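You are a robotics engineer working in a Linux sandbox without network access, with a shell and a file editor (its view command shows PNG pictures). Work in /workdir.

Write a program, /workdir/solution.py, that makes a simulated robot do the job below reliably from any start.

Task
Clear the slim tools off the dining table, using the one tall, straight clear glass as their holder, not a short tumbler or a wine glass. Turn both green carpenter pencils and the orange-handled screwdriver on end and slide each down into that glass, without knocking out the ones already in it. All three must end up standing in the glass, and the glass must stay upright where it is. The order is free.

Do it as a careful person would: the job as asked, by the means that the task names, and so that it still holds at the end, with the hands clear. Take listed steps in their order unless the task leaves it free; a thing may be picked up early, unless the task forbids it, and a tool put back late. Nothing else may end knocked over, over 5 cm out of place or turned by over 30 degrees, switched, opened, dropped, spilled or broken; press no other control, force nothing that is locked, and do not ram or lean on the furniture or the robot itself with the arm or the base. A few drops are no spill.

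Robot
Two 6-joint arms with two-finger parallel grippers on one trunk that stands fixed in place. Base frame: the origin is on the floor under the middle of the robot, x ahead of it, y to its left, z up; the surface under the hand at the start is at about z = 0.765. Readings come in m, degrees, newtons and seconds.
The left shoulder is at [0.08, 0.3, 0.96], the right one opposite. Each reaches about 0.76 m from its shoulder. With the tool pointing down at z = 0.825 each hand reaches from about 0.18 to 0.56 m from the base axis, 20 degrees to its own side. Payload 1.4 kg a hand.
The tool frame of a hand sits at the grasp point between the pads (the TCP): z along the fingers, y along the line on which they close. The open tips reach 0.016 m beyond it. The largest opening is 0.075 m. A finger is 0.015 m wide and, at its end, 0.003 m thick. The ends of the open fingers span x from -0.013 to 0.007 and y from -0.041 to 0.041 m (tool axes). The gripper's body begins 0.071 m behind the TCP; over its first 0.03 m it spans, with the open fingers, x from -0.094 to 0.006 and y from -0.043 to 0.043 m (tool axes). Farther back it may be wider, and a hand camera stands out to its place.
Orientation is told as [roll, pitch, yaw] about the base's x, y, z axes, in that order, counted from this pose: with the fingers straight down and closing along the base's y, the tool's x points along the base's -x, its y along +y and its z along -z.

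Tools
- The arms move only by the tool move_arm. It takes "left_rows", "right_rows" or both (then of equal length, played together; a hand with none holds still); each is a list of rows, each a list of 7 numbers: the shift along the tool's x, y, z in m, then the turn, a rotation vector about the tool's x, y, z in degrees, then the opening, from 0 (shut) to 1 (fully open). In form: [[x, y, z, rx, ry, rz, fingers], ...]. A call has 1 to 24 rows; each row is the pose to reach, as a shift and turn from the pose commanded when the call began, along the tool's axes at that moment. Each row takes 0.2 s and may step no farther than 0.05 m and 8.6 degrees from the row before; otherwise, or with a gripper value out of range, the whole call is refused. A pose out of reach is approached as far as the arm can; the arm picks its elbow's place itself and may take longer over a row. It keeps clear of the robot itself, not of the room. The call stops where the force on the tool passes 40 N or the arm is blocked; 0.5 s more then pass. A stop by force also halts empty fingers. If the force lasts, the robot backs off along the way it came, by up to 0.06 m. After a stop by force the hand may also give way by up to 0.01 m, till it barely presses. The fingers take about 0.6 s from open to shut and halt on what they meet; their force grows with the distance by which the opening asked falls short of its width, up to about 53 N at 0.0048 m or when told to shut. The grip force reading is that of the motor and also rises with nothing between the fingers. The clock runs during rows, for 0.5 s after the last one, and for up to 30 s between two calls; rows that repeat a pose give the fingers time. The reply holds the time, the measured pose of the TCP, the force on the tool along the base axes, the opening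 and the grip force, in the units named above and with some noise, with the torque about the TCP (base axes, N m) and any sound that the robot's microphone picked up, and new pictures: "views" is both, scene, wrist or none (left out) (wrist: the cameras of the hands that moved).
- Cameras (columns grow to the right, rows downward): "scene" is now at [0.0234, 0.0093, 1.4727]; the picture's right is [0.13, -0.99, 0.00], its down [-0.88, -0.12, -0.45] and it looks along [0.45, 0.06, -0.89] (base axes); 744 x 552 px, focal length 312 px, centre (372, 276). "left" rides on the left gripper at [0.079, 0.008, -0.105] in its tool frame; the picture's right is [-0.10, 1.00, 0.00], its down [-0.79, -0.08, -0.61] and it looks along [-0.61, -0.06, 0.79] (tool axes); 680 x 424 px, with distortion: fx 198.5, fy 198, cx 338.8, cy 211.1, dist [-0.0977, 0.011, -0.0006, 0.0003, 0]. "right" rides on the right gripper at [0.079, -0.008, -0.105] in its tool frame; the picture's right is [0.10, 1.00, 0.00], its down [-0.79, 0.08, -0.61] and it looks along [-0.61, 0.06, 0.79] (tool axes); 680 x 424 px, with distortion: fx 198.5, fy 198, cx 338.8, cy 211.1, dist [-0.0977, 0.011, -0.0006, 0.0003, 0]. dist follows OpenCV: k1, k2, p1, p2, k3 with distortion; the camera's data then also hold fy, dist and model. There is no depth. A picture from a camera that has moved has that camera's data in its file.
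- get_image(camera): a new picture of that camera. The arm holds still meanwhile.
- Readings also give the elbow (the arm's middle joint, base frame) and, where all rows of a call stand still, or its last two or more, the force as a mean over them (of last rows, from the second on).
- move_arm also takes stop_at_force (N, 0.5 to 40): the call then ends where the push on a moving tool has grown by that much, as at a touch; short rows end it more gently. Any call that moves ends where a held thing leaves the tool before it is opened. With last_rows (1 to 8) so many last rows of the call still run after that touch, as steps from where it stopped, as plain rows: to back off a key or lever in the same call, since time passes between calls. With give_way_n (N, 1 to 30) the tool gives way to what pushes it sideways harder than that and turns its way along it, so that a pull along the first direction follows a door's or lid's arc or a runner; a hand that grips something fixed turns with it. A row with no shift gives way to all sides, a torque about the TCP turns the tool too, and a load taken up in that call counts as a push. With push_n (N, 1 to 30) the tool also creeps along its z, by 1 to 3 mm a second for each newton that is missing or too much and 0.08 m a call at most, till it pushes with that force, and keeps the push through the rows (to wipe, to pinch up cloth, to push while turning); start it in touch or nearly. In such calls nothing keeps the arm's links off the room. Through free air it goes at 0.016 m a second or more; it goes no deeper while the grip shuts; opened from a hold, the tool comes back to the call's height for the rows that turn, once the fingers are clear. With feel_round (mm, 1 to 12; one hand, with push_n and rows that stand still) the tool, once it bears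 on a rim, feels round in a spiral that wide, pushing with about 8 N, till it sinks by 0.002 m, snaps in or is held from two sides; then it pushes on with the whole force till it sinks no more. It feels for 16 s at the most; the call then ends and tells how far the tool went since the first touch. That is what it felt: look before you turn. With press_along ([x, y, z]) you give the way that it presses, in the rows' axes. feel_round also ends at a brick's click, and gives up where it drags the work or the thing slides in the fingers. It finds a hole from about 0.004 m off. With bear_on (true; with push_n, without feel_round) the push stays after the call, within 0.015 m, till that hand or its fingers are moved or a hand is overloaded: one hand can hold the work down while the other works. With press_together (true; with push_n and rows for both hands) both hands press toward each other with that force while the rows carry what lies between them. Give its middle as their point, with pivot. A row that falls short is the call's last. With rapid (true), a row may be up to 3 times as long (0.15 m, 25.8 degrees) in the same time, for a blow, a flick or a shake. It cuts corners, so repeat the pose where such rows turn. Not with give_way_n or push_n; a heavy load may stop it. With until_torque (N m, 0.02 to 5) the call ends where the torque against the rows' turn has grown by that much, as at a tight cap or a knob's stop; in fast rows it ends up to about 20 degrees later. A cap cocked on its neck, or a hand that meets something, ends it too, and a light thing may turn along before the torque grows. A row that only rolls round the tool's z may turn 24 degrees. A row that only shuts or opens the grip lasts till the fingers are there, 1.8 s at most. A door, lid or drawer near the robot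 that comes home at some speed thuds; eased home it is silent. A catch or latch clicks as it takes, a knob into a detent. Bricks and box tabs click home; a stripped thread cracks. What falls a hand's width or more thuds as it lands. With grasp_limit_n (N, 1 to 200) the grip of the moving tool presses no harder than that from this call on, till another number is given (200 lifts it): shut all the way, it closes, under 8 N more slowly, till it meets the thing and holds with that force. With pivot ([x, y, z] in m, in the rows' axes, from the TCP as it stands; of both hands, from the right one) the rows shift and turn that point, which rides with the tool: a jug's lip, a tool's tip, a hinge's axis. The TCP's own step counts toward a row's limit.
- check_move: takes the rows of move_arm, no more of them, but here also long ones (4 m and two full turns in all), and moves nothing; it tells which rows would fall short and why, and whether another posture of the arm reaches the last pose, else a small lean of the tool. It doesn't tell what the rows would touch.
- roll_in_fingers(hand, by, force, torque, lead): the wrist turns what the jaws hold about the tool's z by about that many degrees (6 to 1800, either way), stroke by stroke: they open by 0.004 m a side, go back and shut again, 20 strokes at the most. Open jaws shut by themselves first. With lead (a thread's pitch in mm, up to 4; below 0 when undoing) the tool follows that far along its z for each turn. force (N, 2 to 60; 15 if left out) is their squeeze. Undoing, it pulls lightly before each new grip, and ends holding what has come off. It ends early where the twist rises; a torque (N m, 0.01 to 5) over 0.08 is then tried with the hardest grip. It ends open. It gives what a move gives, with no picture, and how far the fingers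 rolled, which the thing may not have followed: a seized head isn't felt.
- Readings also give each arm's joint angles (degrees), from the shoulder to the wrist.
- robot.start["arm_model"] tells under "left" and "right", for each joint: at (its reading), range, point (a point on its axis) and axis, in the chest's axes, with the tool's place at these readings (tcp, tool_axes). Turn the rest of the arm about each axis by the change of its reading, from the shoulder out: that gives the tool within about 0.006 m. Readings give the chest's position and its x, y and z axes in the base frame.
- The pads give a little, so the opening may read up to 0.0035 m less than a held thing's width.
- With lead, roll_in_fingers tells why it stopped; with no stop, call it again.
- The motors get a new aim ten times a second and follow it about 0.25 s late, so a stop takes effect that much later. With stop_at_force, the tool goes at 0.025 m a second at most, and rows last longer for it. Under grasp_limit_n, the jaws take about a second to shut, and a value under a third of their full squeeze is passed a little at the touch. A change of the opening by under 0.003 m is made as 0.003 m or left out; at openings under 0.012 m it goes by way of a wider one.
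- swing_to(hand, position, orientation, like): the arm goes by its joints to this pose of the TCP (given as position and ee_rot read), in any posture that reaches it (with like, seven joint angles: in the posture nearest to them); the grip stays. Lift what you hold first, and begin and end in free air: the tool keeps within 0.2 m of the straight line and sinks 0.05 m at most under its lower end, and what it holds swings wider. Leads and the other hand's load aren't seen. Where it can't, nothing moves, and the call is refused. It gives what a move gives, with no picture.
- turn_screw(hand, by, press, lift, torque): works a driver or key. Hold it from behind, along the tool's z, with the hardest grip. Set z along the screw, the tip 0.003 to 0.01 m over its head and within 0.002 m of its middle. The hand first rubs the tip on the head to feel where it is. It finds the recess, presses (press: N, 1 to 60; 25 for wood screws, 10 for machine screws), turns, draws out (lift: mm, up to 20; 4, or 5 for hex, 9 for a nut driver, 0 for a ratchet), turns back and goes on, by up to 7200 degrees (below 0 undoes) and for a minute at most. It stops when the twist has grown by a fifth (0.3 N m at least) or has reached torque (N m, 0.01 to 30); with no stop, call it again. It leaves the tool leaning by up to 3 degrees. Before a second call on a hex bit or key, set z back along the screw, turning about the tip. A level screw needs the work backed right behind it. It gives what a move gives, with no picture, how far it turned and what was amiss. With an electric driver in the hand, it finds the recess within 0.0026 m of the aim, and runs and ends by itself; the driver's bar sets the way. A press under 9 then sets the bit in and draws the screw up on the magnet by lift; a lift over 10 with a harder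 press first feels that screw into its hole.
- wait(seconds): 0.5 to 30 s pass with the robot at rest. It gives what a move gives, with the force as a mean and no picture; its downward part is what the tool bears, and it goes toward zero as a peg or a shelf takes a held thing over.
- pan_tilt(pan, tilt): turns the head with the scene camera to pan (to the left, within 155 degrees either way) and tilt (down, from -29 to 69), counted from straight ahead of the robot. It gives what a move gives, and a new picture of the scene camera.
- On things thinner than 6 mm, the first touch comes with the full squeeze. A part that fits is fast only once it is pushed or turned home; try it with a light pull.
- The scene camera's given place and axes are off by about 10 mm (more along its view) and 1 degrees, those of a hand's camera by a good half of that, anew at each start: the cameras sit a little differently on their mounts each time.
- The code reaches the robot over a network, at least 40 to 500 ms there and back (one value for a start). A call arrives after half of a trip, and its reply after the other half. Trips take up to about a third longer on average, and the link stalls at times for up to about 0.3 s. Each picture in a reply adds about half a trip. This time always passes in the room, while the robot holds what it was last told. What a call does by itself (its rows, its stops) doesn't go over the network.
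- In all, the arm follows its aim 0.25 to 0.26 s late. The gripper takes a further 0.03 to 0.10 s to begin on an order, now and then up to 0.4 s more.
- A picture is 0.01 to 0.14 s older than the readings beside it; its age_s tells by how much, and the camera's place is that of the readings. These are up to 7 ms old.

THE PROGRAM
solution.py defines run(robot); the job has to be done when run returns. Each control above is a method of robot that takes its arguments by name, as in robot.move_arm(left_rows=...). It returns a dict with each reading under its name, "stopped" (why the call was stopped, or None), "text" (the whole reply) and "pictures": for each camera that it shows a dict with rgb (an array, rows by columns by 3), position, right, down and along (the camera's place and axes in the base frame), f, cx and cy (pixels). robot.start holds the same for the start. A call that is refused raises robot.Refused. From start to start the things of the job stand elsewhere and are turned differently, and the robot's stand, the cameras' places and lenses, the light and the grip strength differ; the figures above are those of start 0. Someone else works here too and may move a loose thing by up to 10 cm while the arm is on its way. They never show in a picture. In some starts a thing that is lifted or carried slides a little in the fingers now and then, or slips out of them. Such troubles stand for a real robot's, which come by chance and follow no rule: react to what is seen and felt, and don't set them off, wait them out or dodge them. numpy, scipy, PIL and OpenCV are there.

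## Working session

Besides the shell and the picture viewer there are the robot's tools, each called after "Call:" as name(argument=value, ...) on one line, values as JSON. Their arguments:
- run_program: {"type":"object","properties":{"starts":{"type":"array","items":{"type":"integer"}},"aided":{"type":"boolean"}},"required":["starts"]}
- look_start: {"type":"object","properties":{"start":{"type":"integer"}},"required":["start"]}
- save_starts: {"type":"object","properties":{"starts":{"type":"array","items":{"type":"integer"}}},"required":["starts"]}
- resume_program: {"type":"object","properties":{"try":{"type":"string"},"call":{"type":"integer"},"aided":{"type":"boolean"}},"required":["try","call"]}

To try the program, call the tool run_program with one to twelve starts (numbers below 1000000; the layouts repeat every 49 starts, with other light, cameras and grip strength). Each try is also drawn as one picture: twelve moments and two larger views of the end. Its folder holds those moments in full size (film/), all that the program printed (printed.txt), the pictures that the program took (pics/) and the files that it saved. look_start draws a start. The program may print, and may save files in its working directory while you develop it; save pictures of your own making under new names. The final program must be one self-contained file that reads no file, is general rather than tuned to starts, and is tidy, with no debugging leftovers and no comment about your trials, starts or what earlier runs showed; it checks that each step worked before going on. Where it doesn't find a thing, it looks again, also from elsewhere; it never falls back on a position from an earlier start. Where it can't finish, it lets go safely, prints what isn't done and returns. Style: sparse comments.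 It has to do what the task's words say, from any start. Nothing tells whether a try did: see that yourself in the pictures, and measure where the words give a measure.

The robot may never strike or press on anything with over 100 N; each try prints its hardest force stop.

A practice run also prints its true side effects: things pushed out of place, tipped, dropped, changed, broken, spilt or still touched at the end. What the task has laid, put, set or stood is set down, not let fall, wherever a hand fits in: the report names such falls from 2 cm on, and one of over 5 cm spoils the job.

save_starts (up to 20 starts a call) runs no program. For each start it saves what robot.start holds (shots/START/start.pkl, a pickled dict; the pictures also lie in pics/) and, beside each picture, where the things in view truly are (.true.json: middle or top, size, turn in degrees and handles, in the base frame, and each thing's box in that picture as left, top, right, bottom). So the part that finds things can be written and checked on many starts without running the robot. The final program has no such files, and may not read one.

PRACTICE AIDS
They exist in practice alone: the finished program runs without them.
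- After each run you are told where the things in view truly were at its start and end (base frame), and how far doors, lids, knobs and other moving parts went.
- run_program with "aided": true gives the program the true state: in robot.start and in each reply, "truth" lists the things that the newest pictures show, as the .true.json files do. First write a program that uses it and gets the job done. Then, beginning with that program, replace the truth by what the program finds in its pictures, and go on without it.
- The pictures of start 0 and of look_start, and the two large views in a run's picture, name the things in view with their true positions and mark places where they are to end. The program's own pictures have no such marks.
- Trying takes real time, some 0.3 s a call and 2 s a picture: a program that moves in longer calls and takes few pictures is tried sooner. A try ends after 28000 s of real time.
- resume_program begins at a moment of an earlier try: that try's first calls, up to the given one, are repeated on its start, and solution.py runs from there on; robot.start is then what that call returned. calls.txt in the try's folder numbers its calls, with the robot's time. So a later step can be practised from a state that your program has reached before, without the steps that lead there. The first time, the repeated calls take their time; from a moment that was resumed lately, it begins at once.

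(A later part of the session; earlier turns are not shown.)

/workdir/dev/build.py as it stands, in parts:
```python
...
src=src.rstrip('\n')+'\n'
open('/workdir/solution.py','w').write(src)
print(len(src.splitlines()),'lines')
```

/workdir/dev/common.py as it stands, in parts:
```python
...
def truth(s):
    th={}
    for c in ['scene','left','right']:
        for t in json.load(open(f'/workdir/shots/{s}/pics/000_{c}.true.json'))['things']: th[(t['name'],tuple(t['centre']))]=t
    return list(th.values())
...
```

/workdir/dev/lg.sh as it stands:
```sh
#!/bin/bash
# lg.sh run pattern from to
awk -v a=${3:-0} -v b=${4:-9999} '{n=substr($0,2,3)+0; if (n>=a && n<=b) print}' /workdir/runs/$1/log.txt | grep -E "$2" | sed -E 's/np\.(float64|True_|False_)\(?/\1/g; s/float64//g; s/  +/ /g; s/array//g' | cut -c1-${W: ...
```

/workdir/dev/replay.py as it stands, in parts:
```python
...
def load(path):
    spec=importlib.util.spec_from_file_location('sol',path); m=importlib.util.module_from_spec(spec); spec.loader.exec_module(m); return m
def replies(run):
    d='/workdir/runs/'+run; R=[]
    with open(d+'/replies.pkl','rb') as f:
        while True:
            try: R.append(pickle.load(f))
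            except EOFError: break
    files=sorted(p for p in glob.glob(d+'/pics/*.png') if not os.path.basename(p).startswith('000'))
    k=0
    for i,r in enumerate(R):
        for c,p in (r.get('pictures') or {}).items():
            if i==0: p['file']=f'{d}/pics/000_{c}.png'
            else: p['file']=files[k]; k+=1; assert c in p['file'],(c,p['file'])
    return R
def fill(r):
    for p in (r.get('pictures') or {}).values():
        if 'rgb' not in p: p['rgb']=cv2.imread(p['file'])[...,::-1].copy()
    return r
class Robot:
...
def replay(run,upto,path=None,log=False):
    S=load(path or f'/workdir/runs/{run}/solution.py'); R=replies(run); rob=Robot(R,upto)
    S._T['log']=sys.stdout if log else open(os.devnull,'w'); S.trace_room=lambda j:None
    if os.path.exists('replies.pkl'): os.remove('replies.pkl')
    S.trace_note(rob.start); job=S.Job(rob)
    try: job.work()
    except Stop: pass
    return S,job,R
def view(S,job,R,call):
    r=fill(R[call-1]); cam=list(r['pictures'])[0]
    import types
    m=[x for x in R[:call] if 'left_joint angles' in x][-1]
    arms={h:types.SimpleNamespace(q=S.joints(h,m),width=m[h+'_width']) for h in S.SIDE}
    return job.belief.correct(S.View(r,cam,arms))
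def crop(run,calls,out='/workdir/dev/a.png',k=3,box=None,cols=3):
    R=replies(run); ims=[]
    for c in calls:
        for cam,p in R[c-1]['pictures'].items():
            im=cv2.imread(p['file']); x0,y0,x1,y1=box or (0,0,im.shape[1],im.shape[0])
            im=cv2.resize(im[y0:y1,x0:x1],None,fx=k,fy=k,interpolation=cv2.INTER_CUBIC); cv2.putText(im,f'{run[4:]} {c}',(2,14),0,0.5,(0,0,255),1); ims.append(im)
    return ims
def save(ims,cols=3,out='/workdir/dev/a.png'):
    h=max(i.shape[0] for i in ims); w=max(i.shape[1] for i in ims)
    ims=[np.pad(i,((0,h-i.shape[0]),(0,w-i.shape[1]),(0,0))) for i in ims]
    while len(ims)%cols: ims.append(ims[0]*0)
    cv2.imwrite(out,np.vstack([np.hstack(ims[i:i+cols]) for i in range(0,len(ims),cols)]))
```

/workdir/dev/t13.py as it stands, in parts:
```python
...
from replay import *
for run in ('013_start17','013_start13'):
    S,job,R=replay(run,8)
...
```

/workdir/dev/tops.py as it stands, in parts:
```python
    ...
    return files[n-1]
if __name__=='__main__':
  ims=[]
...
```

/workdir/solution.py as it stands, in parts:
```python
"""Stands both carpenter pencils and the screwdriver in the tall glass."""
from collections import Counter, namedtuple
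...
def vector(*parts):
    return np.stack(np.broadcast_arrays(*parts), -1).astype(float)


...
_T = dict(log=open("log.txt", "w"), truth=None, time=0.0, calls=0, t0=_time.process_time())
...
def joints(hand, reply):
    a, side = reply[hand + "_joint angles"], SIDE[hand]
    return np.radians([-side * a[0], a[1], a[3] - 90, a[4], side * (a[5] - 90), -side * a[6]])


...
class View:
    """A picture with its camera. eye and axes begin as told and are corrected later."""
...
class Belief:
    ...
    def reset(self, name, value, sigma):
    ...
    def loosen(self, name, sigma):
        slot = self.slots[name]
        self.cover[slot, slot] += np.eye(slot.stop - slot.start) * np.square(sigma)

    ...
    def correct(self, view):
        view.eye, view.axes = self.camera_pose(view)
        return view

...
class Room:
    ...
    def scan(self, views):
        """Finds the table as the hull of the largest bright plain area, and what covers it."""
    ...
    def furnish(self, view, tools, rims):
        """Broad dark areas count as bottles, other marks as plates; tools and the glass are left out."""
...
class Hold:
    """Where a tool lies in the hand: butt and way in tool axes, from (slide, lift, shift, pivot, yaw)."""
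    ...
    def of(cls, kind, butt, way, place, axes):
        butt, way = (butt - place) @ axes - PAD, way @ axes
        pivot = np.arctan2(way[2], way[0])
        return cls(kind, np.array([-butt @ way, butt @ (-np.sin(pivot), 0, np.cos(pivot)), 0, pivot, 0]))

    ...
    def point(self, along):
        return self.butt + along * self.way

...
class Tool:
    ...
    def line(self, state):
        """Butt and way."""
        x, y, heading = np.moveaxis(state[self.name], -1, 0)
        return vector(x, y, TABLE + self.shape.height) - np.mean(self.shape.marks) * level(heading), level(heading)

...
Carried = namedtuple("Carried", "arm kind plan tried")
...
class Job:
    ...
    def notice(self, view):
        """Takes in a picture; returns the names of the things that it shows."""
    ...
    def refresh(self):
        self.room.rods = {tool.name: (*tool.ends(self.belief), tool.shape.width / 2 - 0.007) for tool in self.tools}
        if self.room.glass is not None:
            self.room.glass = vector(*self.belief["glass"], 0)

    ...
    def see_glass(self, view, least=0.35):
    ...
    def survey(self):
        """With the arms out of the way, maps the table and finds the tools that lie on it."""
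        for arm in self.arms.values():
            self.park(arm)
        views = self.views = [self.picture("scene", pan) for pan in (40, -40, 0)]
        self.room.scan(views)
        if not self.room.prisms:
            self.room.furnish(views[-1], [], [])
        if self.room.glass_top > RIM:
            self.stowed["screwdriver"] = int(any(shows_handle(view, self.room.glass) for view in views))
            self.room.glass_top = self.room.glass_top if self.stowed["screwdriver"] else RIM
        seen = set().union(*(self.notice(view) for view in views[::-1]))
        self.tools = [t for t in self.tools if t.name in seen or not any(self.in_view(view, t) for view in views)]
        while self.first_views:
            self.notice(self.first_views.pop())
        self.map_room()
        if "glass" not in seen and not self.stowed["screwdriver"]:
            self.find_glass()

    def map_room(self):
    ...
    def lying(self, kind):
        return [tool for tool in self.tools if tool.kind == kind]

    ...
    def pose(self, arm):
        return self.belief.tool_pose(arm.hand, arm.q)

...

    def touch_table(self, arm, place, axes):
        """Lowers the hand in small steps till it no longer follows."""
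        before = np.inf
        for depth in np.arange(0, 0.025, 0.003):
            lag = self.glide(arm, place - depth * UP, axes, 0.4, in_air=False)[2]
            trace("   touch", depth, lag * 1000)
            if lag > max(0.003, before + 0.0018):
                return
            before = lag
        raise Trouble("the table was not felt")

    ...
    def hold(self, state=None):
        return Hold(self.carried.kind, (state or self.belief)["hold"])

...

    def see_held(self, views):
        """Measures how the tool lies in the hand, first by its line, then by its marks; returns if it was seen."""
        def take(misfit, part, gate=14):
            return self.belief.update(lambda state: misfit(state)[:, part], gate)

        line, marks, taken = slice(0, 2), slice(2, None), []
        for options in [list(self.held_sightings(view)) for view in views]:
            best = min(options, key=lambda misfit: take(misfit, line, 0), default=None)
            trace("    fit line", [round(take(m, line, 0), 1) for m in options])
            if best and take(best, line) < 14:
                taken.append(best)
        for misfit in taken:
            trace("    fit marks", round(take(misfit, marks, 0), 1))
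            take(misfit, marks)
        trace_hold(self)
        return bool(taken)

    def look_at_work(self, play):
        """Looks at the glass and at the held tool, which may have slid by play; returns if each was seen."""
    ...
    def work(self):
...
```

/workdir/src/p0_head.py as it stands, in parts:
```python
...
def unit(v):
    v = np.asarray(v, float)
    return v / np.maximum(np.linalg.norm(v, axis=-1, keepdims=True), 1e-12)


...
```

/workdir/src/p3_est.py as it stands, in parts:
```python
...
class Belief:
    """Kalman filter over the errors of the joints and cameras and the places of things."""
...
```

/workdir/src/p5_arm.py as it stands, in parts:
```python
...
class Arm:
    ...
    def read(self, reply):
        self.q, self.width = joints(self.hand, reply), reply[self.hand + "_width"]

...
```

View /workdir/dev/a.png

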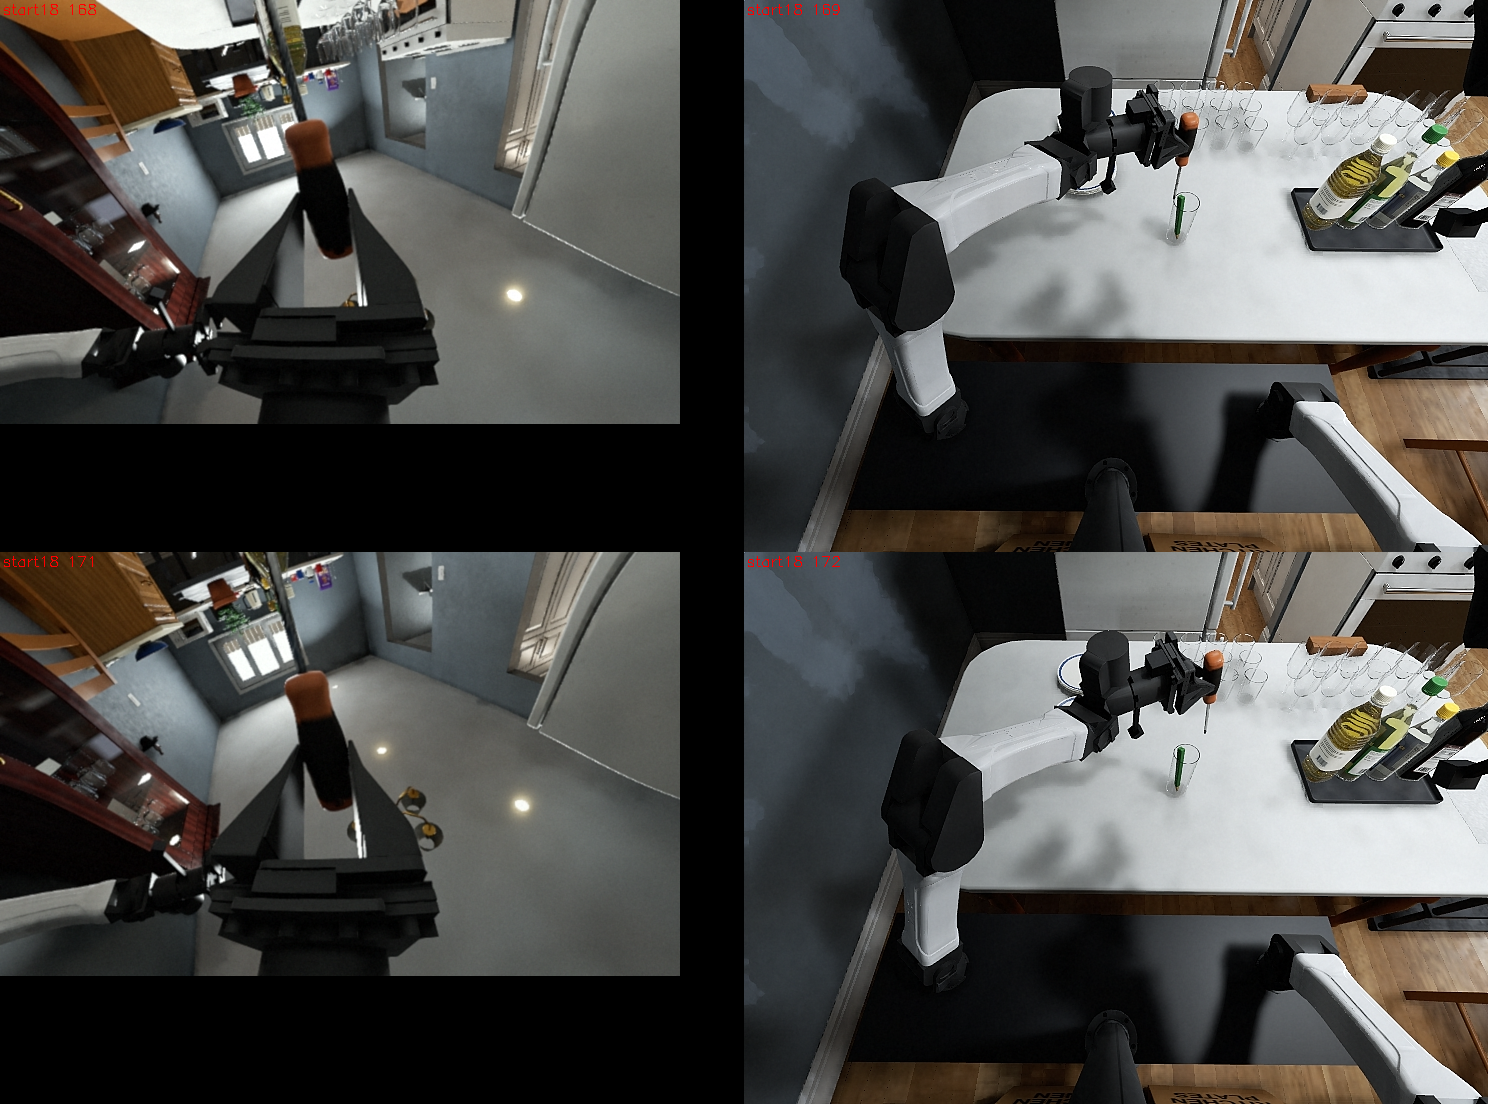

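```bash
cd /workdir && cat > dev/shadow.py <<'E'
# Record the estimator's events of a run, then play them on another solution's estimator and compare with the truth.
import sys; sys.path.insert(0,'/workdir/dev')
from replay import *
import types,copy
def record(run):
    cache=f'/workdir/dev/cache/{run}.pkl'
    if os.path.exists(cache): return pickle.load(open(cache,'rb'))
    S=load(f'/workdir/runs/{run}/solution.py'); R=replies(run); rob=Robot(R,10**6)
    S._T['log']=open(os.devnull,'w'); S.trace_room=lambda j:None; S.trace_note=lambda r:None
    E=[]; depth=[0]
    vi=S.View.__init__
    def vinit(self,reply,camera,arms): vi(self,reply,camera,arms); self.call=next(i for i,r in enumerate(R) if r is reply)+1
    S.View.__init__=vinit
    def ctx(job): return dict(call=rob.n,stowed=dict(job.stowed),top=job.room.glass_top,q={h:a.q.copy() for h,a in job.arms.items()})
    def wrap(name,make,after=False):
        f=getattr(S.Job,name)
        def g(job,*a,**k):
            if not after and not depth[0]: E.append((make(job,*a,**k),ctx(job)))
            depth[0]+=name in('notice',)
            try: r=f(job,*a,**k)
            finally: depth[0]-=name in('notice',)
            if after: E.append((make(job,*a,**k),ctx(job)))
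            return r
        setattr(S.Job,name,g)
    wrap('notice',lambda j,v:('notice',v.call,v.camera))
    wrap('see_held',lambda j,vs:('work',[(v.call,v.camera) for v in vs],j._play))
    law=S.Job.look_at_work
    def law2(job,play): job._play=play; return law(job,play)
    S.Job.look_at_work=law2
    wrap('travel',lambda j,arm,*a,**k:('travel',arm.hand),True)
    wrap('map_room',lambda j:('map',[v.call for v in j.views],None if j.room.glass is None else j.belief['glass'].copy()))
    wrap('let_go',lambda j,o:('let_go',))
    tt=S.Job.touch_table
    pk=S.Job.pick
    def pick(job,tool,plan): job._tool=tool; return pk(job,tool,plan)
    S.Job.pick=pick
    wrap('touch_table',lambda j,arm,*a:('touch',arm.hand,None if j.carried else (j._tool.kind,j.belief[j._tool.name][:2].copy())),True)
    job=S.Job(rob)
    try: job.work()
    except Stop: pass
    os.makedirs('/workdir/dev/cache',exist_ok=True); pickle.dump(E,open(cache,'wb'))
    return E
def truth_at(R,call,name):
    for r in R[:call][::-1]:
        ts=[t for t in r.get('truth',[]) if name in t['name']]
        if ts or r is not R[call-1] and 'truth' in r: return ts
    return []
def play(run,path='/workdir/solution.py',patch=None,log=False,upto=10**6):
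    E=record(run); R=replies(run); S=load(path)
    S._T['log']=open(os.devnull,'w'); S.trace_room=lambda j:None; S.trace_note=lambda r:None
    if patch: patch(S)
    rob=Robot(R,0); job=S.Job(rob); out=[]
    def V(call,cam):
        r=fill(R[call-1]); m=[x for x in R[:call] if 'left_joint angles' in x][-1]
        arms={h:types.SimpleNamespace(q=S.joints(h,m),width=m[h+'_width']) for h in S.SIDE}
        return job.belief.correct(S.View(r,cam,arms))
    lastq={h:a.q for h,a in job.arms.items()}
    for k,(e,c) in enumerate(E):
        if c['call']>upto: break
        S._T['calls']=c['call']; S._T['truth']=R[c['call']-1].get('truth')
        if log: S._T['log']=sys.stdout if log[0]<=c['call']<=log[1] else open(os.devnull,'w')
        job.stowed=c['stowed']; job.room.glass_top=c['top']
        for h,a in job.arms.items(): a.q=c['q'][h]
        if e[0]=='notice':
            if job.room.inland is None:
                vs=[V(x[1],'scene') for x,_ in E[:3]][::-1]; job.views=vs; job.room.scan(vs); job.room.furnish(vs[-1],[],[])
            job.notice(V(e[1],e[2]))
        elif e[0]=='map':
            job.views=[V(x,'scene') for x in e[1]]
            if e[2] is not None and (job.room.glass is None or np.linalg.norm(job.belief['glass']-e[2])>0.04):
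                job.belief.reset('glass',e[2],0.1); job.room.glass=S.vector(*e[2],0); job.see_glass(job.views[-1],0.25)
            if sum(x[0]=='map' for x,_ in E[:k])<2: job.map_room()
        elif e[0]=='travel':
            if hasattr(job.belief,'moved'): job.belief.moved(e[1],c['q'][e[1]])
            else: job.belief.loosen(e[1]+' offset',0.002)
        elif e[0]=='touch':
            if hasattr(job,'felt_table') and e[2]: job.felt_table(job.arms[e[1]])
            if e[2]:
                tool=min(job.lying(e[2][0]),key=lambda t:np.linalg.norm(job.belief[t.name][:2]-e[2][1]),default=None)
                if tool is None: print('lost',run,c['call']); break
                arm=job.arms[e[1]]
                job.belief.reset('hold',S.Hold.of(tool.kind,*tool.line(job.belief),*job.pose(arm)).state,getattr(S,'TAKEN',{}).get(tool.kind,[0.003,0.002,0.001,0.04,0.015]))
                job.carried=S.Carried(arm,tool.kind,None,[]); job.tools.remove(tool); job.refresh(); n=0
        elif e[0]=='let_go': job.carried=None
        elif e[0]=='work':
            vs=[V(*x) for x in e[1]]; pics=iter(vs); job.picture=lambda *a:next(pics); job.check_grip=lambda:None
            g,h=job.look_at_work(e[2])
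            p,A=job.pose(job.carried.arm); hold=job.hold(); mid=p+A@hold.point(hold.shape.length/2); way=A@hold.way
            ts=truth_at(R,c['call'],job.carried.kind); gs=truth_at(R,c['call'],'tall glass')
            if ts and gs and abs(way[2])>0.8:
                t=min(ts,key=lambda t:np.linalg.norm(np.array(t['centre'])-mid)); y,ti=np.radians([t['yaw'],t['tilt']])
                tw=np.array([np.cos(ti)*np.cos(y),np.cos(ti)*np.sin(y),-np.sin(ti)]); tw*=np.sign(tw@way)
                s=-np.sign(way[2])*hold.shape.length/2; ge=np.r_[job.belief['glass']-gs[0]['centre'][:2],0]
                foot=(mid+s*way)-(np.array(t['centre'])+s*tw)-ge; top=(mid-s*way)-(np.array(t['centre'])-s*tw)-ge
                out.append(dict(run=run,call=c['call'],kind=job.carried.kind,n=n,seen=h,foot=foot*1000,top=top*1000,z=mid[2]-abs(s),play=e[2])); n+=1
    return out
def report(out,show=9):
    for kind in('pencil','screwdriver'):
        o=[x for x in out if x['kind']==kind and x['play']<1 and x['z']>0.915]
        xy=np.array([np.hypot(*x['foot'][:2]) for x in o]); z=np.array([x['foot'][2] for x in o]); tp=np.array([np.hypot(*x['top'][:2]) for x in o])
        print(kind,len(o),'unseen',sum(not x['seen'] for x in o),'foot xy med/90/max',np.percentile(xy,[50,90,100]).round(1),'top',np.percentile(tp,[50,90,100]).round(1),'z mean/sd/max',z.mean().round(1),z.std().round(1),np.abs(z).max().round(1))
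        for x in o:
            if np.hypot(*x['foot'][:2])>show or abs(x['foot'][2])>show+1: print('   ',x['run'],x['call'],x['n'],x['seen'],x['foot'].round(0),x['top'].round(0))
def _job(a):
    try: return play(*a)
    except Exception as ex:
        import traceback; traceback.print_exc(); return []
def batch(runs,patch=None,path='/workdir/solution.py'):
    import multiprocessing as mp
    with mp.Pool(os.cpu_count()) as p: return sum(p.map(_job,[(r,path,patch) for r in runs],1),[])
RUNS=[r for r in sorted(os.listdir('/workdir/runs')) if r[:3]>='010' and r not in('013_start13','013_start17','011_start7') and os.path.exists(f'/workdir/runs/{r}/replies.pkl')]
if __name__=='__main__':
    report(batch(RUNS))
E
nproc; export OMP_NUM_THREADS=1 OPENBLAS_NUM_THREADS=1; time python3 dev/shadow.py 2>&1 | tail -50
```

```text
2
Still running in the background as job /tmp/bash_jobs.1000/cbd7af82f1eb (pid 4103).
```

```bash
cat /tmp/bash_jobs.1000/cbd7af82f1eb/stdout /tmp/bash_jobs.1000/cbd7af82f1eb/stderr; ls /workdir/dev/cache
```

```text
2
Setback: the pencil cannot be brought to the glass as it is held
Setback: the pencil did not slide down
Setback: the pencil did not slide down
Setback: the pencil did not slide down
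Not done: 1 pencil not in the glass
All three stand in the glass.
All three stand in the glass.
Setback: the pencil did not slide down
Setback: the screwdriver did not slide down
Setback: the screwdriver did not slide down
All three stand in the glass.
Setback: the pencil is not in line with the glass
All three stand in the glass.
Setback: the pencil is no longer where it was
Setback: the pencil is no longer where it was
Setback: the screwdriver is no longer where it was
Setback: the screwdriver is no longer where it was
All three stand in the glass.
Setback: the screwdriver did not slide down
All three stand in the glass.
Setback: the screwdriver is not in line with the glass
Setback: the screwdriver did not slide down
All three stand in the glass.
Setback: the pencil is not in line with the glass
Setback: the pencil is not in line with the glass
Setback: the pencil is not in line with the glass
Setback: the screwdriver did not slide down
Setback: the screwdriver did not slide down
All three stand in the glass.
pencil 26 unseen 0 foot xy med/90/max [ 3.5 18.3 27.4] top [ 5.  17.2 18.2] z mean/sd/max -3.8 5.8 21.6
    012_start7 92 1 True [-12. -24. -22.] [  8.  15. -22.]
    013_start11 35 1 True [ 8. 14. -8.] [ -5. -12.  -7.]
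    013_start16 80 1 True [ -4. -18. -21.] [  8.  14. -21.]
    013_start19 36 1 True [11.  9. -6.] [-11.  -7.  -7.]
    013_start20 77 1 True [ -8. -17.   4.] [ 7. 16.  3.]
    013_start20 93 4 True [ -7. -17.   0.] [ 7. 17. -0.]
    013_start20 109 7 True [-9. -8.  0.] [9. 8. 0.]
    013_start21 33 1 True [-0. 14. -1.] [  3. -17.  -1.]
    013_start21 82 1 True [-15.  -2.   2.] [15.  1.  0.]
screwdriver 16 unseen 1 foot xy med/90/max [10.3 18.9 48.9] top [ 5.5 25.  35.7] z mean/sd/max -3.9 8.0 26.7
    013_start14 211 1 True [  7. -17.   2.] [-12.  23.   3.]
    013_start14 235 4 True [ -2. -15.  -1.] [10. -1. -2.]
    013_start16 132 1 True [  9. -10.  -3.] [-0.  2. -4.]
    013_start18 172 1 False [ 14. -14. -27.] [-10.  22. -25.]
    013_start18 179 3 True [  8. -10. -19.] [ -3.   4. -19.]
    013_start18 197 6 True [ -5.  -1. -12.] [ 13. -12. -13.]
    013_start19 190 4 True [ 3. -9. -1.] [-1. -3. -1.]
    013_start20 201 1 True [-9. -7.  1.] [ 1. -4.  1.]
    013_start20 214 3 True [-13. -13.   0.] [ 7. -1. -1.]
    013_start20 232 6 True [ -4. -49.   0.] [-1. 36. -1.]

real	16m3.538s
user	22m33.506s
sys	0m26.643s
012_start7.pkl
013_start11.pkl
013_start14.pkl
013_start15.pkl
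013_start16.pkl
013_start18.pkl
013_start19.pkl
013_start20.pkl
013_start21.pkl
```

```bash
cd /workdir && for r in 14 15 16 18 19 20 21; do echo == $r; dev/lg.sh 013_start$r "RELEASE|entry|standing|did not slide" | cut -c1-90; done; python3 -c "
import sys; sys.path.insert(0,'dev')
from replay import *
R=replies('013_start18'); print([t for t in R[171]['truth'] if 'screw' in t['name']])"
```

```text
== 14
[ 63 179.3] entry [-10. -1.] [4. 9.] 0.7157
[ 82 207.4] RELEASE at 6.0897
[ 88 221.2] standing 18.4405 [-9. 3.] [18. 18.]
[134 351.0] entry [ -4. -16.] [-1. 5.] 0.829
[153 379.3] RELEASE at 4.7648
[159 392.6] standing 19.9636 [-9. -9.] [12. 21.]
[159 392.6] standing 11.3297 [-9. 15.] [-3. 21.]
[208 549.4] entry [ 4. -16.] [ -3. -10.] 2.2137
[225 574.2] RELEASE at 43.0588
[228 581.7] SETBACK the screwdriver did not slide down
[232 586.9] entry [ -2. -17.] [ 8. -6.] 3.598
[252 617.0] RELEASE at -0.9817
== 15
[ 30 72.8] entry [-1. -5.] [ 1. 10.] 1.8665
[ 48 100.4] RELEASE at 11.4522
[ 54 115.5] standing 17.0853 [-0. -0.] [ 6. 24.]
[ 74 172.9] entry [-10. -13.] [-2. 5.] 1.6223
[ 92 199.6] RELEASE at 12.6987
[ 98 214.0] standing 20.5633 [-6. -9.] [ 6. 24.]
[ 98 214.0] standing -0.7118 [-6. -3.] [-6. -3.]
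[122 283.7] entry [ 10. -13.] [ 1. -10.] 2.0162
[141 314.2] RELEASE at -0.2815
== 16
[ 33 94.9] entry [-1. -5.] [ 3. 10.] 0.7696
[ 52 116.9] RELEASE at 2.2544
[ 58 130.6] standing 21.4374 [ 3. -3.] [ 3. 24.]
[ 77 179.8] entry [-10. -13.] [-4. 3.] 1.2435
[ 96 205.7] RELEASE at 17.631
[102 219.7] standing 24.2824 [-9. -9.] [ 6. 24.]
[102 219.7] standing 12.4315 [-12. 18.] [-6. 21.]
[129 286.4] entry [ 7. -16.] [ -1. -10.] 1.88
[149 311.3] RELEASE at -3.8375
== 18
[ 51 115.7] entry [-4. -3.] [8. 6.] 0.7809
[ 70 137.6] RELEASE at 4.3509
[ 76 149.7] standing 14.3533 [-0. 3.] [21. 12.]
[121 255.4] entry [-15. -8.] [4. 2.] 1.1296
[139 277.8] RELEASE at 9.7528
[145 290.5] standing 16.8724 [-9. -3.] [21. 12.]
[145 290.5] standing -0.7466 [18. 18.] [15. 18.]
[169 354.8] entry [ -2. -17.] [-6. -8.] 2.1059
[176 363.6] entry [ -2. -17.] [-6. -8.] 2.1059
[189 378.3] RELEASE at 84.9787
[190 380.6] SETBACK the screwdriver did not slide down
[194 384.5] entry [-13. 10.] [-10. 1.] 2.5926
[213 407.5] RELEASE at 0.9847
== 19
[ 33 96.7] entry [13. 10.] [4. 3.] 1.5603
[ 51 119.7] RELEASE at 8.1553
[ 57 133.6] standing 7.1844 [18. 18.] [-18. -15.]
[ 77 190.0] entry [15. -8.] [10. 0.] 3.4558
[ 85 203.0] RELEASE at 124.2822
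[ 86 205.3] SETBACK the pencil did not slide down
[ 90 210.2] entry [15. -8.] [ 5. -9.] 3.5837
[107 232.6] RELEASE at 18.7418
[113 247.3] standing 11.368 [18. 9.] [ -3. -15.]
[113 247.3] standing 2.7844 [15. 21.] [-24. -9.]
[162 405.5] entry [-4. 16.] [-4. 16.] 7.8557
[180 431.5] RELEASE at 25.9713
[183 438.4] SETBACK the screwdriver did not slide down
[187 442.8] entry [-2. 17.] [-2. 17.] 9.1306
[205 469.4] RELEASE at 33.9867
[208 476.4] SETBACK the screwdriver did not slide down
[212 480.8] entry [-2. 17.] [-1. 10.] 9.4314
[232 511.1] RELEASE at -2.1303
== 20
[ 29 71.6] entry [-2. -5.] [4. 9.] 1.7515
[ 47 92.1] RELEASE at 11.9009
[ 53 105.3] standing 12.7056 [ 3. -0.] [ 6. 21.]
[ 74 168.4] entry [ -4. -16.] [5. 1.] 2.7819
[ 90 188.3] entry [-10. -13.] [-4. 3.] 2.883
[106 208.5] entry [-10. -13.] [-1. -5.] 2.9708
[147 293.7] entry [ -4. -16.] [ 5. -1.] 1.1408
[165 316.1] RELEASE at 10.9164
[171 328.7] standing 16.9703 [ 6. -12.] [ 9. 21.]
[171 328.7] standing 8.9532 [18. -3.] [21. 9.]
[198 400.8] entry [-12. -12.] [-7. -7.] 1.898
[206 412.4] RELEASE at 121.5569
[207 414.3] SETBACK the screwdriver did not slide down
[211 418.4] entry [-12. -12.] [ 3. -10.] 2.9351
[224 435.9] RELEASE at 90.8526
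[225 439.1] SETBACK the screwdriver did not slide down
[229 443.3] entry [-13. -10.] [-9. 4.] 3.418
[248 468.7] RELEASE at 2.6667
== 21
[ 30 72.0] entry [-1. 5.] [ 3. -10.] 2.0531
[ 48 90.5] RELEASE at 18.4054
[ 53 101.6] standing 13.0412 [-0. -0.] [ 6. -21.]
[ 79 153.1] entry [-16. 7.] [4. 9.] 2.4729
[ 95 171.2] entry [ 4. 16.] [0. 0.] 2.7134
[112 188.5] RELEASE at 23.6736
[118 200.9] standing 13.9256 [-3. -3.] [ 9. -21.]
[118 200.9] standing 5.0927 [ -6. -24.] [ -3. -18.]
[139 247.6] entry [-4. 16.] [ 3. 10.] 1.5907
[159 269.8] RELEASE at 3.8363
[{'name': 'cross screwdriver', 'centre': [0.521, -0.177, 1.08], 'size': [0.204, 0.034, 0.031], 'yaw': -49.0, 'tilt': 98, 'foot_top_z': [0.975, 1.184], 'handles': [[0.514, -0.17, 1.135]]}]
```

```bash
cd /workdir && python3 -c "
import sys; sys.path.insert(0,'dev')
from replay import *
ims=[]
for r,cs in (('14',[159]),('15',[54,98]),('16',[102]),('18',[76,145]),('19',[57,113]),('20',[53,171]),('21',[53,118])):
    ims+=crop('013_start'+r,cs,box=(280,125,400,245),k=2.5)
save(ims,4)"
```

```text
(no output)
```

View /workdir/dev/a.png

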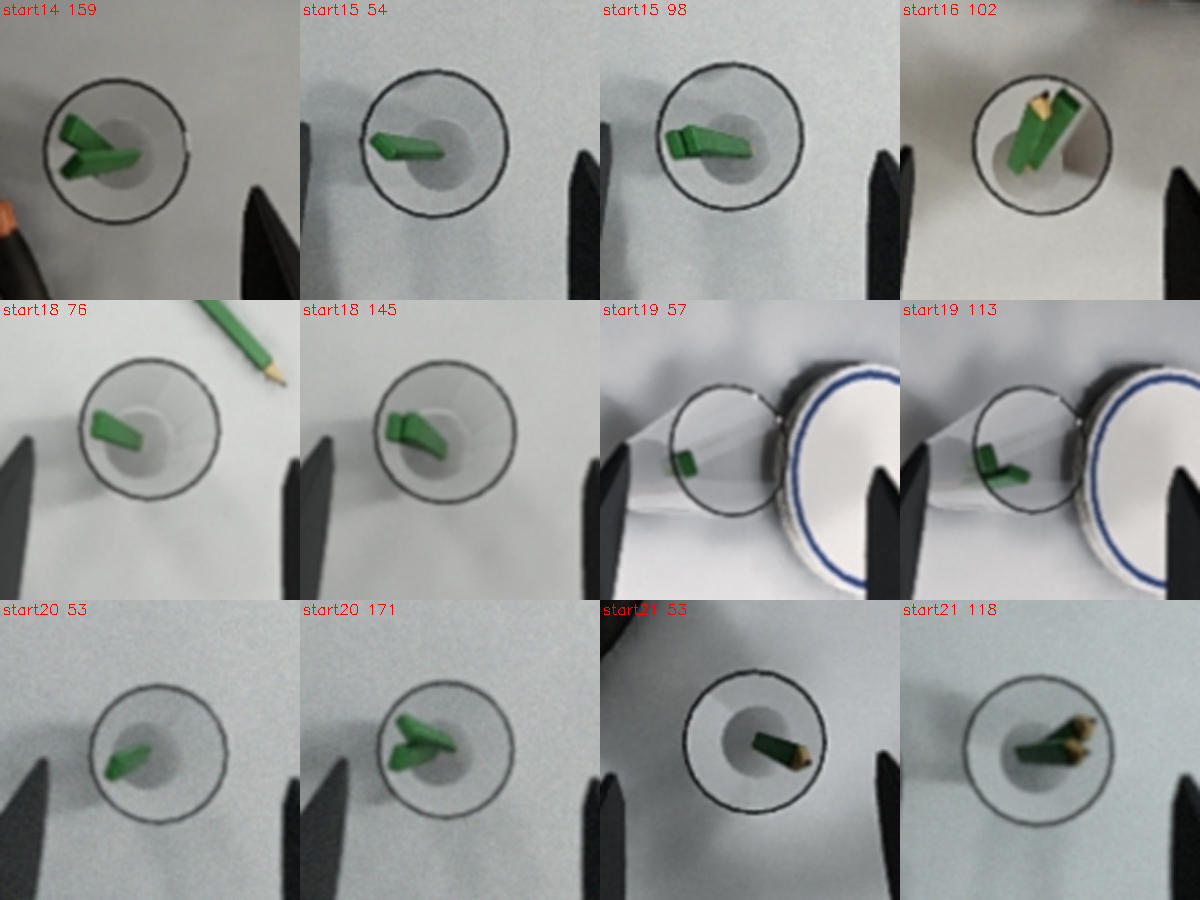

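```bash
cd /workdir && python3 - <<'E'
import glob,re
for d in sorted(glob.glob('runs/01[0-3]*')):
    seq=[];F=[]
    for l in open(d+'/log.txt'):
        if ' move ' in l: f=eval(l[l.index('F [')+2:l.index(']',l.index('F ['))+1])
        if ' down ' in l: seq.append(round(float(l.split()[-1]))); F.append(round(f[2]))
        if 'RELEASE' in l:
            h=float(l.split()[-1])
            if seq[-1]>=5 : print(d[5:],l[1:4],f'{h:5.0f}',seq[-7:],'Fz',F[-5:])
            seq=[];F=[]
        if 'SETBACK' in l: seq=[];F=[]
E
```

```text
010_start0 194    39 [-1, 1, 0, 0, -3, 2, 6] Fz [0, 1, 2, 1, 2]
010_start0 216    40 [1, -3, 4, -2, 0, 0, 7] Fz [2, 2, 0, 1, 4]
010_start0 238    38 [1, -2, 2, 2, -2, 0, 6] Fz [1, 1, 1, 1, 3]
010_start0 287    37 [3, -3, 2, -1, 0, 0, 6] Fz [-1, 1, 1, 1, 2]
010_start0 309    40 [1, 0, 1, -1, 0, 1, 7] Fz [1, 1, 1, 2, 6]
010_start0 331    39 [-1, 0, 1, -1, -1, 0, 7] Fz [-1, 2, 0, 1, 2]
010_start0 379    39 [-3, 0, 0, -1, 2, 0, 7] Fz [2, 0, 1, 1, 4]
010_start0 401    39 [-2, 3, 0, 1, 0, -1, 6] Fz [1, 3, 2, 2, 3]
010_start0 423    38 [-1, 1, 0, 2, -2, -2, 6] Fz [1, 1, 1, 0, 3]
010_start0 471    42 [1, -3, 1, 1, -3, 0, 9] Fz [1, 1, 1, 2, 6]
010_start0 493    39 [1, -1, 0, 1, 0, -2, 7] Fz [1, 1, 0, 1, 2]
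010_start0 515    39 [-1, 0, 1, 1, -5, 3, 7] Fz [1, 0, 1, -2, 3]
010_start0 566     1 [0, 0, 0, 1, -1, 4, 7] Fz [1, 1, 1, 2, 6]
010_start1 197    50 [-1, 1, 0, 2, -1, 0, 6] Fz [1, 2, 1, -2, 1]
010_start10  96   117 [-2, 2, 2, 12] Fz [2, 1, 1, 3]
010_start10 111    97 [-3, 1, -2, 1, 6] Fz [4, 3, 2, 2, 2]
010_start10 125   120 [2, 1, 4, 14] Fz [1, 3, 2, 4]
010_start10 259    -2 [0, 0, -1, 1, 0, 2, 6] Fz [1, 2, 4, 2, 4]
010_start3 165    32 [-1, -2, 1, 0, 0, 1, 12] Fz [0, 0, 1, 0, 2]
010_start5 340    -1 [-2, 0, 1, -1, 0, 2, 6] Fz [1, 1, 1, 3, 8]
010_start6 158    -1 [1, 0, -1, 1, 0, 3, 6] Fz [1, 2, 0, 1, 1]
010_start7  79   104 [3, 0, 1, -1, 10] Fz [1, 1, 1, 0, 4]
010_start9 126    14 [2, 0, -1, 1, 0, -1, 6] Fz [2, 2, 2, 3, 4]
010_start9 170    37 [0, -1, 0, 1, 0, 0, 6] Fz [1, 1, 2, 2, 2]
010_start9 194     3 [0, -1, 0, 1, 1, 1, 5] Fz [2, 1, 2, 2, 2]
012_start7 184     1 [0, 0, 1, 1, -1, 5, 9] Fz [0, 1, 1, 3, 3]
013_start11 116   180 [20] Fz [0]
013_start11 127   152 [8] Fz [1]
013_start11 138   161 [12] Fz [3]
013_start14 225    43 [-1, -2, 1, 0, 1, 0, 10] Fz [-2, 2, 1, 2, 4]
013_start16  96    18 [-1, 1, 0, 2, -2, -4, 7] Fz [0, 2, 2, 0, 2]
013_start18 189    85 [0, -1, 2, -2, -4, 6] Fz [1, 1, 0, 2, 1]
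013_start19  85   124 [0, -1, 7] Fz [-1, 0, 2]
013_start19 180    26 [1, 1, 0, 2, -1, 3, 13] Fz [0, 1, 0, 2, 2]
013_start19 205    34 [2, 4, -5, 0, 2, 2, 13] Fz [2, 0, 2, 2, 3]
013_start19 232    -2 [-2, 2, -2, -1, 4, 2, 5] Fz [0, 1, 2, 1, 0]
013_start20 206   122 [0, 2, 6] Fz [1, 1, 2]
013_start20 224    91 [-7, 1, -1, 1, 0, 7] Fz [1, 1, 0, 0, -2]
013_start21 159     4 [1, 0, 0, 0, 0, 0, 6] Fz [2, 1, 0, 1, 4]
```

```bash
cd /workdir && python3 - <<'E'
p='dev/shadow.py'; s=open(p).read()
a=s.index("                t=min(ts,key=lambda t:np.linalg.norm(np.array(t['centre'])-mid)); y,ti"); b=s.index("                out.append(dict(")
s=s[:a]+'''                t=min(ts,key=lambda t:np.linalg.norm(np.array(t['centre'])-mid))
                tw=S.unit(np.array(t['centre'])-t['handles'][0]) if job.carried.kind=='screwdriver' else way
                s=-np.sign(way[2])*hold.shape.length/2; ge=np.r_[job.belief['glass']-gs[0]['centre'][:2],0]
                foot=(mid+s*way)-(np.array(t['centre'])+s*tw)-ge; top=(mid-s*way)-(np.array(t['centre'])-s*tw)-ge
'''+s[b:]
s=s.replace("    try: job.work()\n    except Stop: pass\n    os.makedirs","    try:\n        with contextlib.redirect_stdout(None): job.work()\n    except Stop: pass\n    os.makedirs").replace("import types,copy","import types,copy,contextlib")
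s=s.replace("r[:3]>='010'","r[:3]>='012'")
s=s.replace("    rob=Robot(R,0); job=S.Job(rob); out=[]\n","""    rob=Robot(R,0); job=S.Job(rob); out=[]
    up=S.Belief.update
    def update(self,misfit,gate=np.inf):
        r=up(self,misfit,gate)
        if 0<gate<np.inf and r<gate: out.append(dict(kind='s',who=sys._getframe(1).f_code.co_name,s=r))
        return r
    S.Belief.update=update
""")
s=s.replace("def report(out,show=9):\n","""def report(out,show=7):
    for w in sorted({x['who'] for x in out if x['kind']=='s'}):
        v=np.array([x['s'] for x in out if x['kind']=='s' and x['who']==w]); print(w,len(v),'mean',v.mean().round(2),'90%',np.percentile(v,90).round(1),end=' | ')
    print()
""")
open(p,'w').write(s)
E
export OMP_NUM_THREADS=1 OPENBLAS_NUM_THREADS=1; time python3 dev/shadow.py 2>&1 | tail -30
```

```text
match 545 mean 2.44 90% 6.0 | see_fingers 214 mean 1.03 90% 2.5 | see_glass 395 mean 0.89 90% 2.2 | take 454 mean 0.69 90% 1.8 | 
pencil 26 unseen 0 foot xy med/90/max [1.6 2.8 5. ] top [1.6 2.8 5. ] z mean/sd/max -3.9 5.8 21.6
    012_start7 92 1 True [ -2.  -5. -22.] [ -2.  -5. -22.]
    013_start16 80 1 True [  2.  -2. -21.] [  2.  -2. -21.]
screwdriver 16 unseen 1 foot xy med/90/max [10.1 13.  16. ] top [ 3.3 12.4 18. ] z mean/sd/max -4.0 8.2 27.3
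    012_start7 166 1 True [ 1.  8. -0.] [ 1. -3.  0.]
    013_start11 253 1 True [ 8. -7. -1.] [ 1. -0. -1.]
    013_start14 211 1 True [-6.  9.  2.] [ 1. -3.  3.]
    013_start14 235 4 True [  5. -15.  -1.] [ 3. -1. -2.]
    013_start15 125 1 True [ 2. -8. -2.] [ 2. -3. -2.]
    013_start16 132 1 True [10. -9. -3.] [-1.  0. -4.]
    013_start18 172 1 False [ -8.  10. -27.] [ 12.  -2. -25.]
    013_start18 179 3 True [ -7.  -3. -20.] [ 12.  -4. -18.]
    013_start18 197 6 True [ -8.  -6. -13.] [ 16.  -8. -12.]
    013_start19 165 1 True [ 2. -8.  0.] [-2. -2.  1.]
    013_start19 190 4 True [ 3. -8. -1.] [-1. -4. -1.]
    013_start19 215 7 True [ 3. -9. -2.] [-2. -3. -2.]
    013_start20 201 1 True [-7. -7.  1.] [-1. -4.  1.]
    013_start20 214 3 True [ -6. -10.   0.] [ 0. -3. -1.]
    013_start20 232 6 True [ -7. -11.   0.] [ 1. -2. -1.]
real	1m48.781s
user	3m27.584s
sys	0m3.095s
```

```bash
cd /workdir && W=200 dev/lg.sh 013_start16 "PLAN|held|fit|   hold|RELE" 62 98 | cut -c1-150 | awk '!/ hold / || (++n < 7 || n>14)'; W=200 dev/lg.sh 012_start7 "PLAN|held|fit|   hold|RELE" 76 108 | cut -c1-150| awk '!/ hold / || (++n < 5 || n>14)'; python3 -c "
import sys; sys.path.insert(0,'dev')
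from replay import *
save(crop('013_start16',[79],k=1.5,box=(190,0,490,300))+crop('013_start16',[80],k=2.5,box=(220,60,460,240))+crop('012_start7',[91],k=1.5,box=(190,0,490,300))+crop('012_start7',[92],k=2.5,box=(340,100,580,280)),2)"
```

```text
[ 63 146.8] PLAN pencil 3 Plan(cost=0.542165817066272), hand='right', grip=Grip(at=0.018, side=1, tilt=28, lean=0, skew=0, cost=0), target=None)
[ 66 158.7] PLAN pencil 3 Plan(cost=0.5427535615965885), hand='right', grip=Grip(at=0.018, side=1, tilt=28, lean=0, skew=0, cost=0), target=None)
[ 73 169.8] hold [13.3 6.7 0. 27.9 0. ] mid err [-13. -6. -0.] true tilt 0 yaw 27.0 mine tilt 0 yaw -152 [0.436, 0.12, 0.84] 0
[ 77 179.8] held right [False False] [[-0.0, 0.0, 2.0], [-0.0, -0.0, -28.0]]
[ 77 179.8] held scene [False True] [[-0.0, 0.0, -29.0], [-0.0, 1.0, -2.0]]
[ 77 179.8] fit line [0.1)]
[ 77 179.8] fit line [0.0)]
[ 77 179.8] fit marks 0.0
[ 77 179.8] fit marks 0.1
[ 77 179.8] hold [11.6 6.6 0.3 28.3 -0.1] mid err [ 1. 3. -23.] true tilt 90 yaw 118.0 mine tilt 90 yaw 128 [0.436, 0.12, 0.84] 0
[ 80 185.1] held right [False True] [[1.0, 0.0, 4.0], [0.0, 0.0, 1.0]]
[ 80 185.1] held scene [False False] [[-1.0, -4.0, -28.0], [-0.0, -0.0, -3.0]]
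[ 80 185.1] fit line [0.2)]
[ 80 185.1] fit line [0.0)]
[ 80 185.1] fit marks 0.0
[ 80 185.1] fit marks 0.0
[ 80 185.1] hold [12.1 6.6 0.2 28.5 0. ] mid err [ 2. 2. -21.] true tilt 83 yaw 70.0 mine tilt 83 yaw -113 [0.436, 0.12, 0.84] 0
[ 82 189.6] hold [12.1 6.6 0.2 28.5 0. ] mid err [ 2. -1. -22.] true tilt 83 yaw 78.0 mine tilt 83 yaw -105 [0.436, 0.12, 0.84] 0
[ 83 191.1] hold [12.1 6.6 0.2 28.5 0. ] mid err [ 1. -2. -22.] true tilt 82 yaw 72.0 mine tilt 82 yaw -111 [0.436, 0.12, 0.84] 0
[ 84 192.6] hold [12.1 6.6 0.2 28.5 0. ] mid err [ 2. -1. -21.] true tilt 82 yaw 71.0 mine tilt 82 yaw -113 [0.436, 0.12, 0.84] 0
[ 88 195.2] held right [False False] [[-0.0, 0.0, 2.0], [0.0, 2.0, 13.0]]
[ 88 195.2] fit line [0.2)]
[ 88 195.2] fit line []
[ 88 195.2] fit marks 0.0
[ 94 203.6] hold [12.8 5.8 0.3 28.4 -0. ] mid err [ -1. -1. -20.] true tilt 82 yaw 70.0 mine tilt 82 yaw -111 [0.436, 0.12, 0.84] 0
[ 95 204.7] hold [12.8 5.8 0.3 28.4 -0. ] mid err [-6. -8. 18.] true tilt 82 yaw -93.0 mine tilt 83 yaw -110 [0.436, 0.12, 0.84] 0
[ 96 205.7] RELEASE at 17.631
[ 76 174.5] PLAN pencil 2 Plan(cost=0.7198455273306427), hand='right', grip=Grip(at=0.018, side=1, tilt=28, lean=0, skew=0, cost=0), target=None)
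[ 85 186.1] hold [10.5 4.3 0. 27.7 0. ] mid err [-18. -0. -1.] true tilt 0 yaw 12.0 mine tilt 0 yaw -168 [0.399, -0.119, 0.84] 0
[ 89 195.8] held right [False False] [[0.0, -0.0, -11.0], [1.0, -0.0, -24.0]]
[ 89 195.8] held scene [False True] [[0.0, 0.0, -24.0], [-0.0, -0.0, -1.0]]
[ 89 195.8] fit line [0.1)]
[ 89 195.8] fit line [0.1)]
[ 89 195.8] fit marks 0.0
[ 89 195.8] fit marks 0.0
[ 89 195.8] hold [ 9. 4.6 -0.2 27.3 -0.3] mid err [ -1. 2. -22.] true tilt 89 yaw 60.0 mine tilt 89 yaw -95 [0.399, -0.119, 0.84] 0
[ 92 198.9] held right [False True] [[-1.0, -1.0, -9.0], [-0.0, 0.0, 0.0]]
[ 92 198.9] held scene [False False] [[-2.0, -3.0, -23.0], [0.0, -0.0, 0.0]]
[ 92 198.9] fit line [0.1)]
[ 92 198.9] fit line [0.0)]
[ 92 198.9] fit marks 0.0
[ 92 198.9] fit marks 0.0
[ 92 198.9] hold [ 9.6 4.6 -0.1 27. -0.3] mid err [ -3. -2. -21.] true tilt 81 yaw 63.0 mine tilt 81 yaw -117 [0.399, -0.119, 0.84] 0
[ 94 202.3] hold [ 9.6 4.6 -0.1 27. -0.3] mid err [ -2. -4. -21.] true tilt 81 yaw 70.0 mine tilt 81 yaw -110 [0.399, -0.119, 0.84] 0
[100 207.3] held right [False False] [[-1.0, -1.0, -6.0], [3.0, 1.0, 13.0]]
[100 207.3] fit line [3.4)]
[100 207.3] fit line []
[100 207.3] fit marks 0.0
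[106 215.7] hold [ 9.4 4.6 -0.1 29.8 -0.6] mid err [ -2. -1. -21.] true tilt 78 yaw 65.0 mine tilt 81 yaw -113 [0.399, -0.119, 0.84] 0
[107 216.9] hold [ 9.4 4.6 -0.1 29.8 -0.6] mid err [ -9. -12. 7.] true tilt 79 yaw -83.0 mine tilt 81 yaw -114 [0.399, -0.119, 0.84] 0
[108 218.0] hold [ 9.4 4.6 -0.1 29.8 -0.6] mid err [ -7. -12. 2.] true tilt 79 yaw -83.0 mine tilt 81 yaw -111 [0.399, -0.119, 0.84] 0
[108 218.0] RELEASE at 1.9424
```

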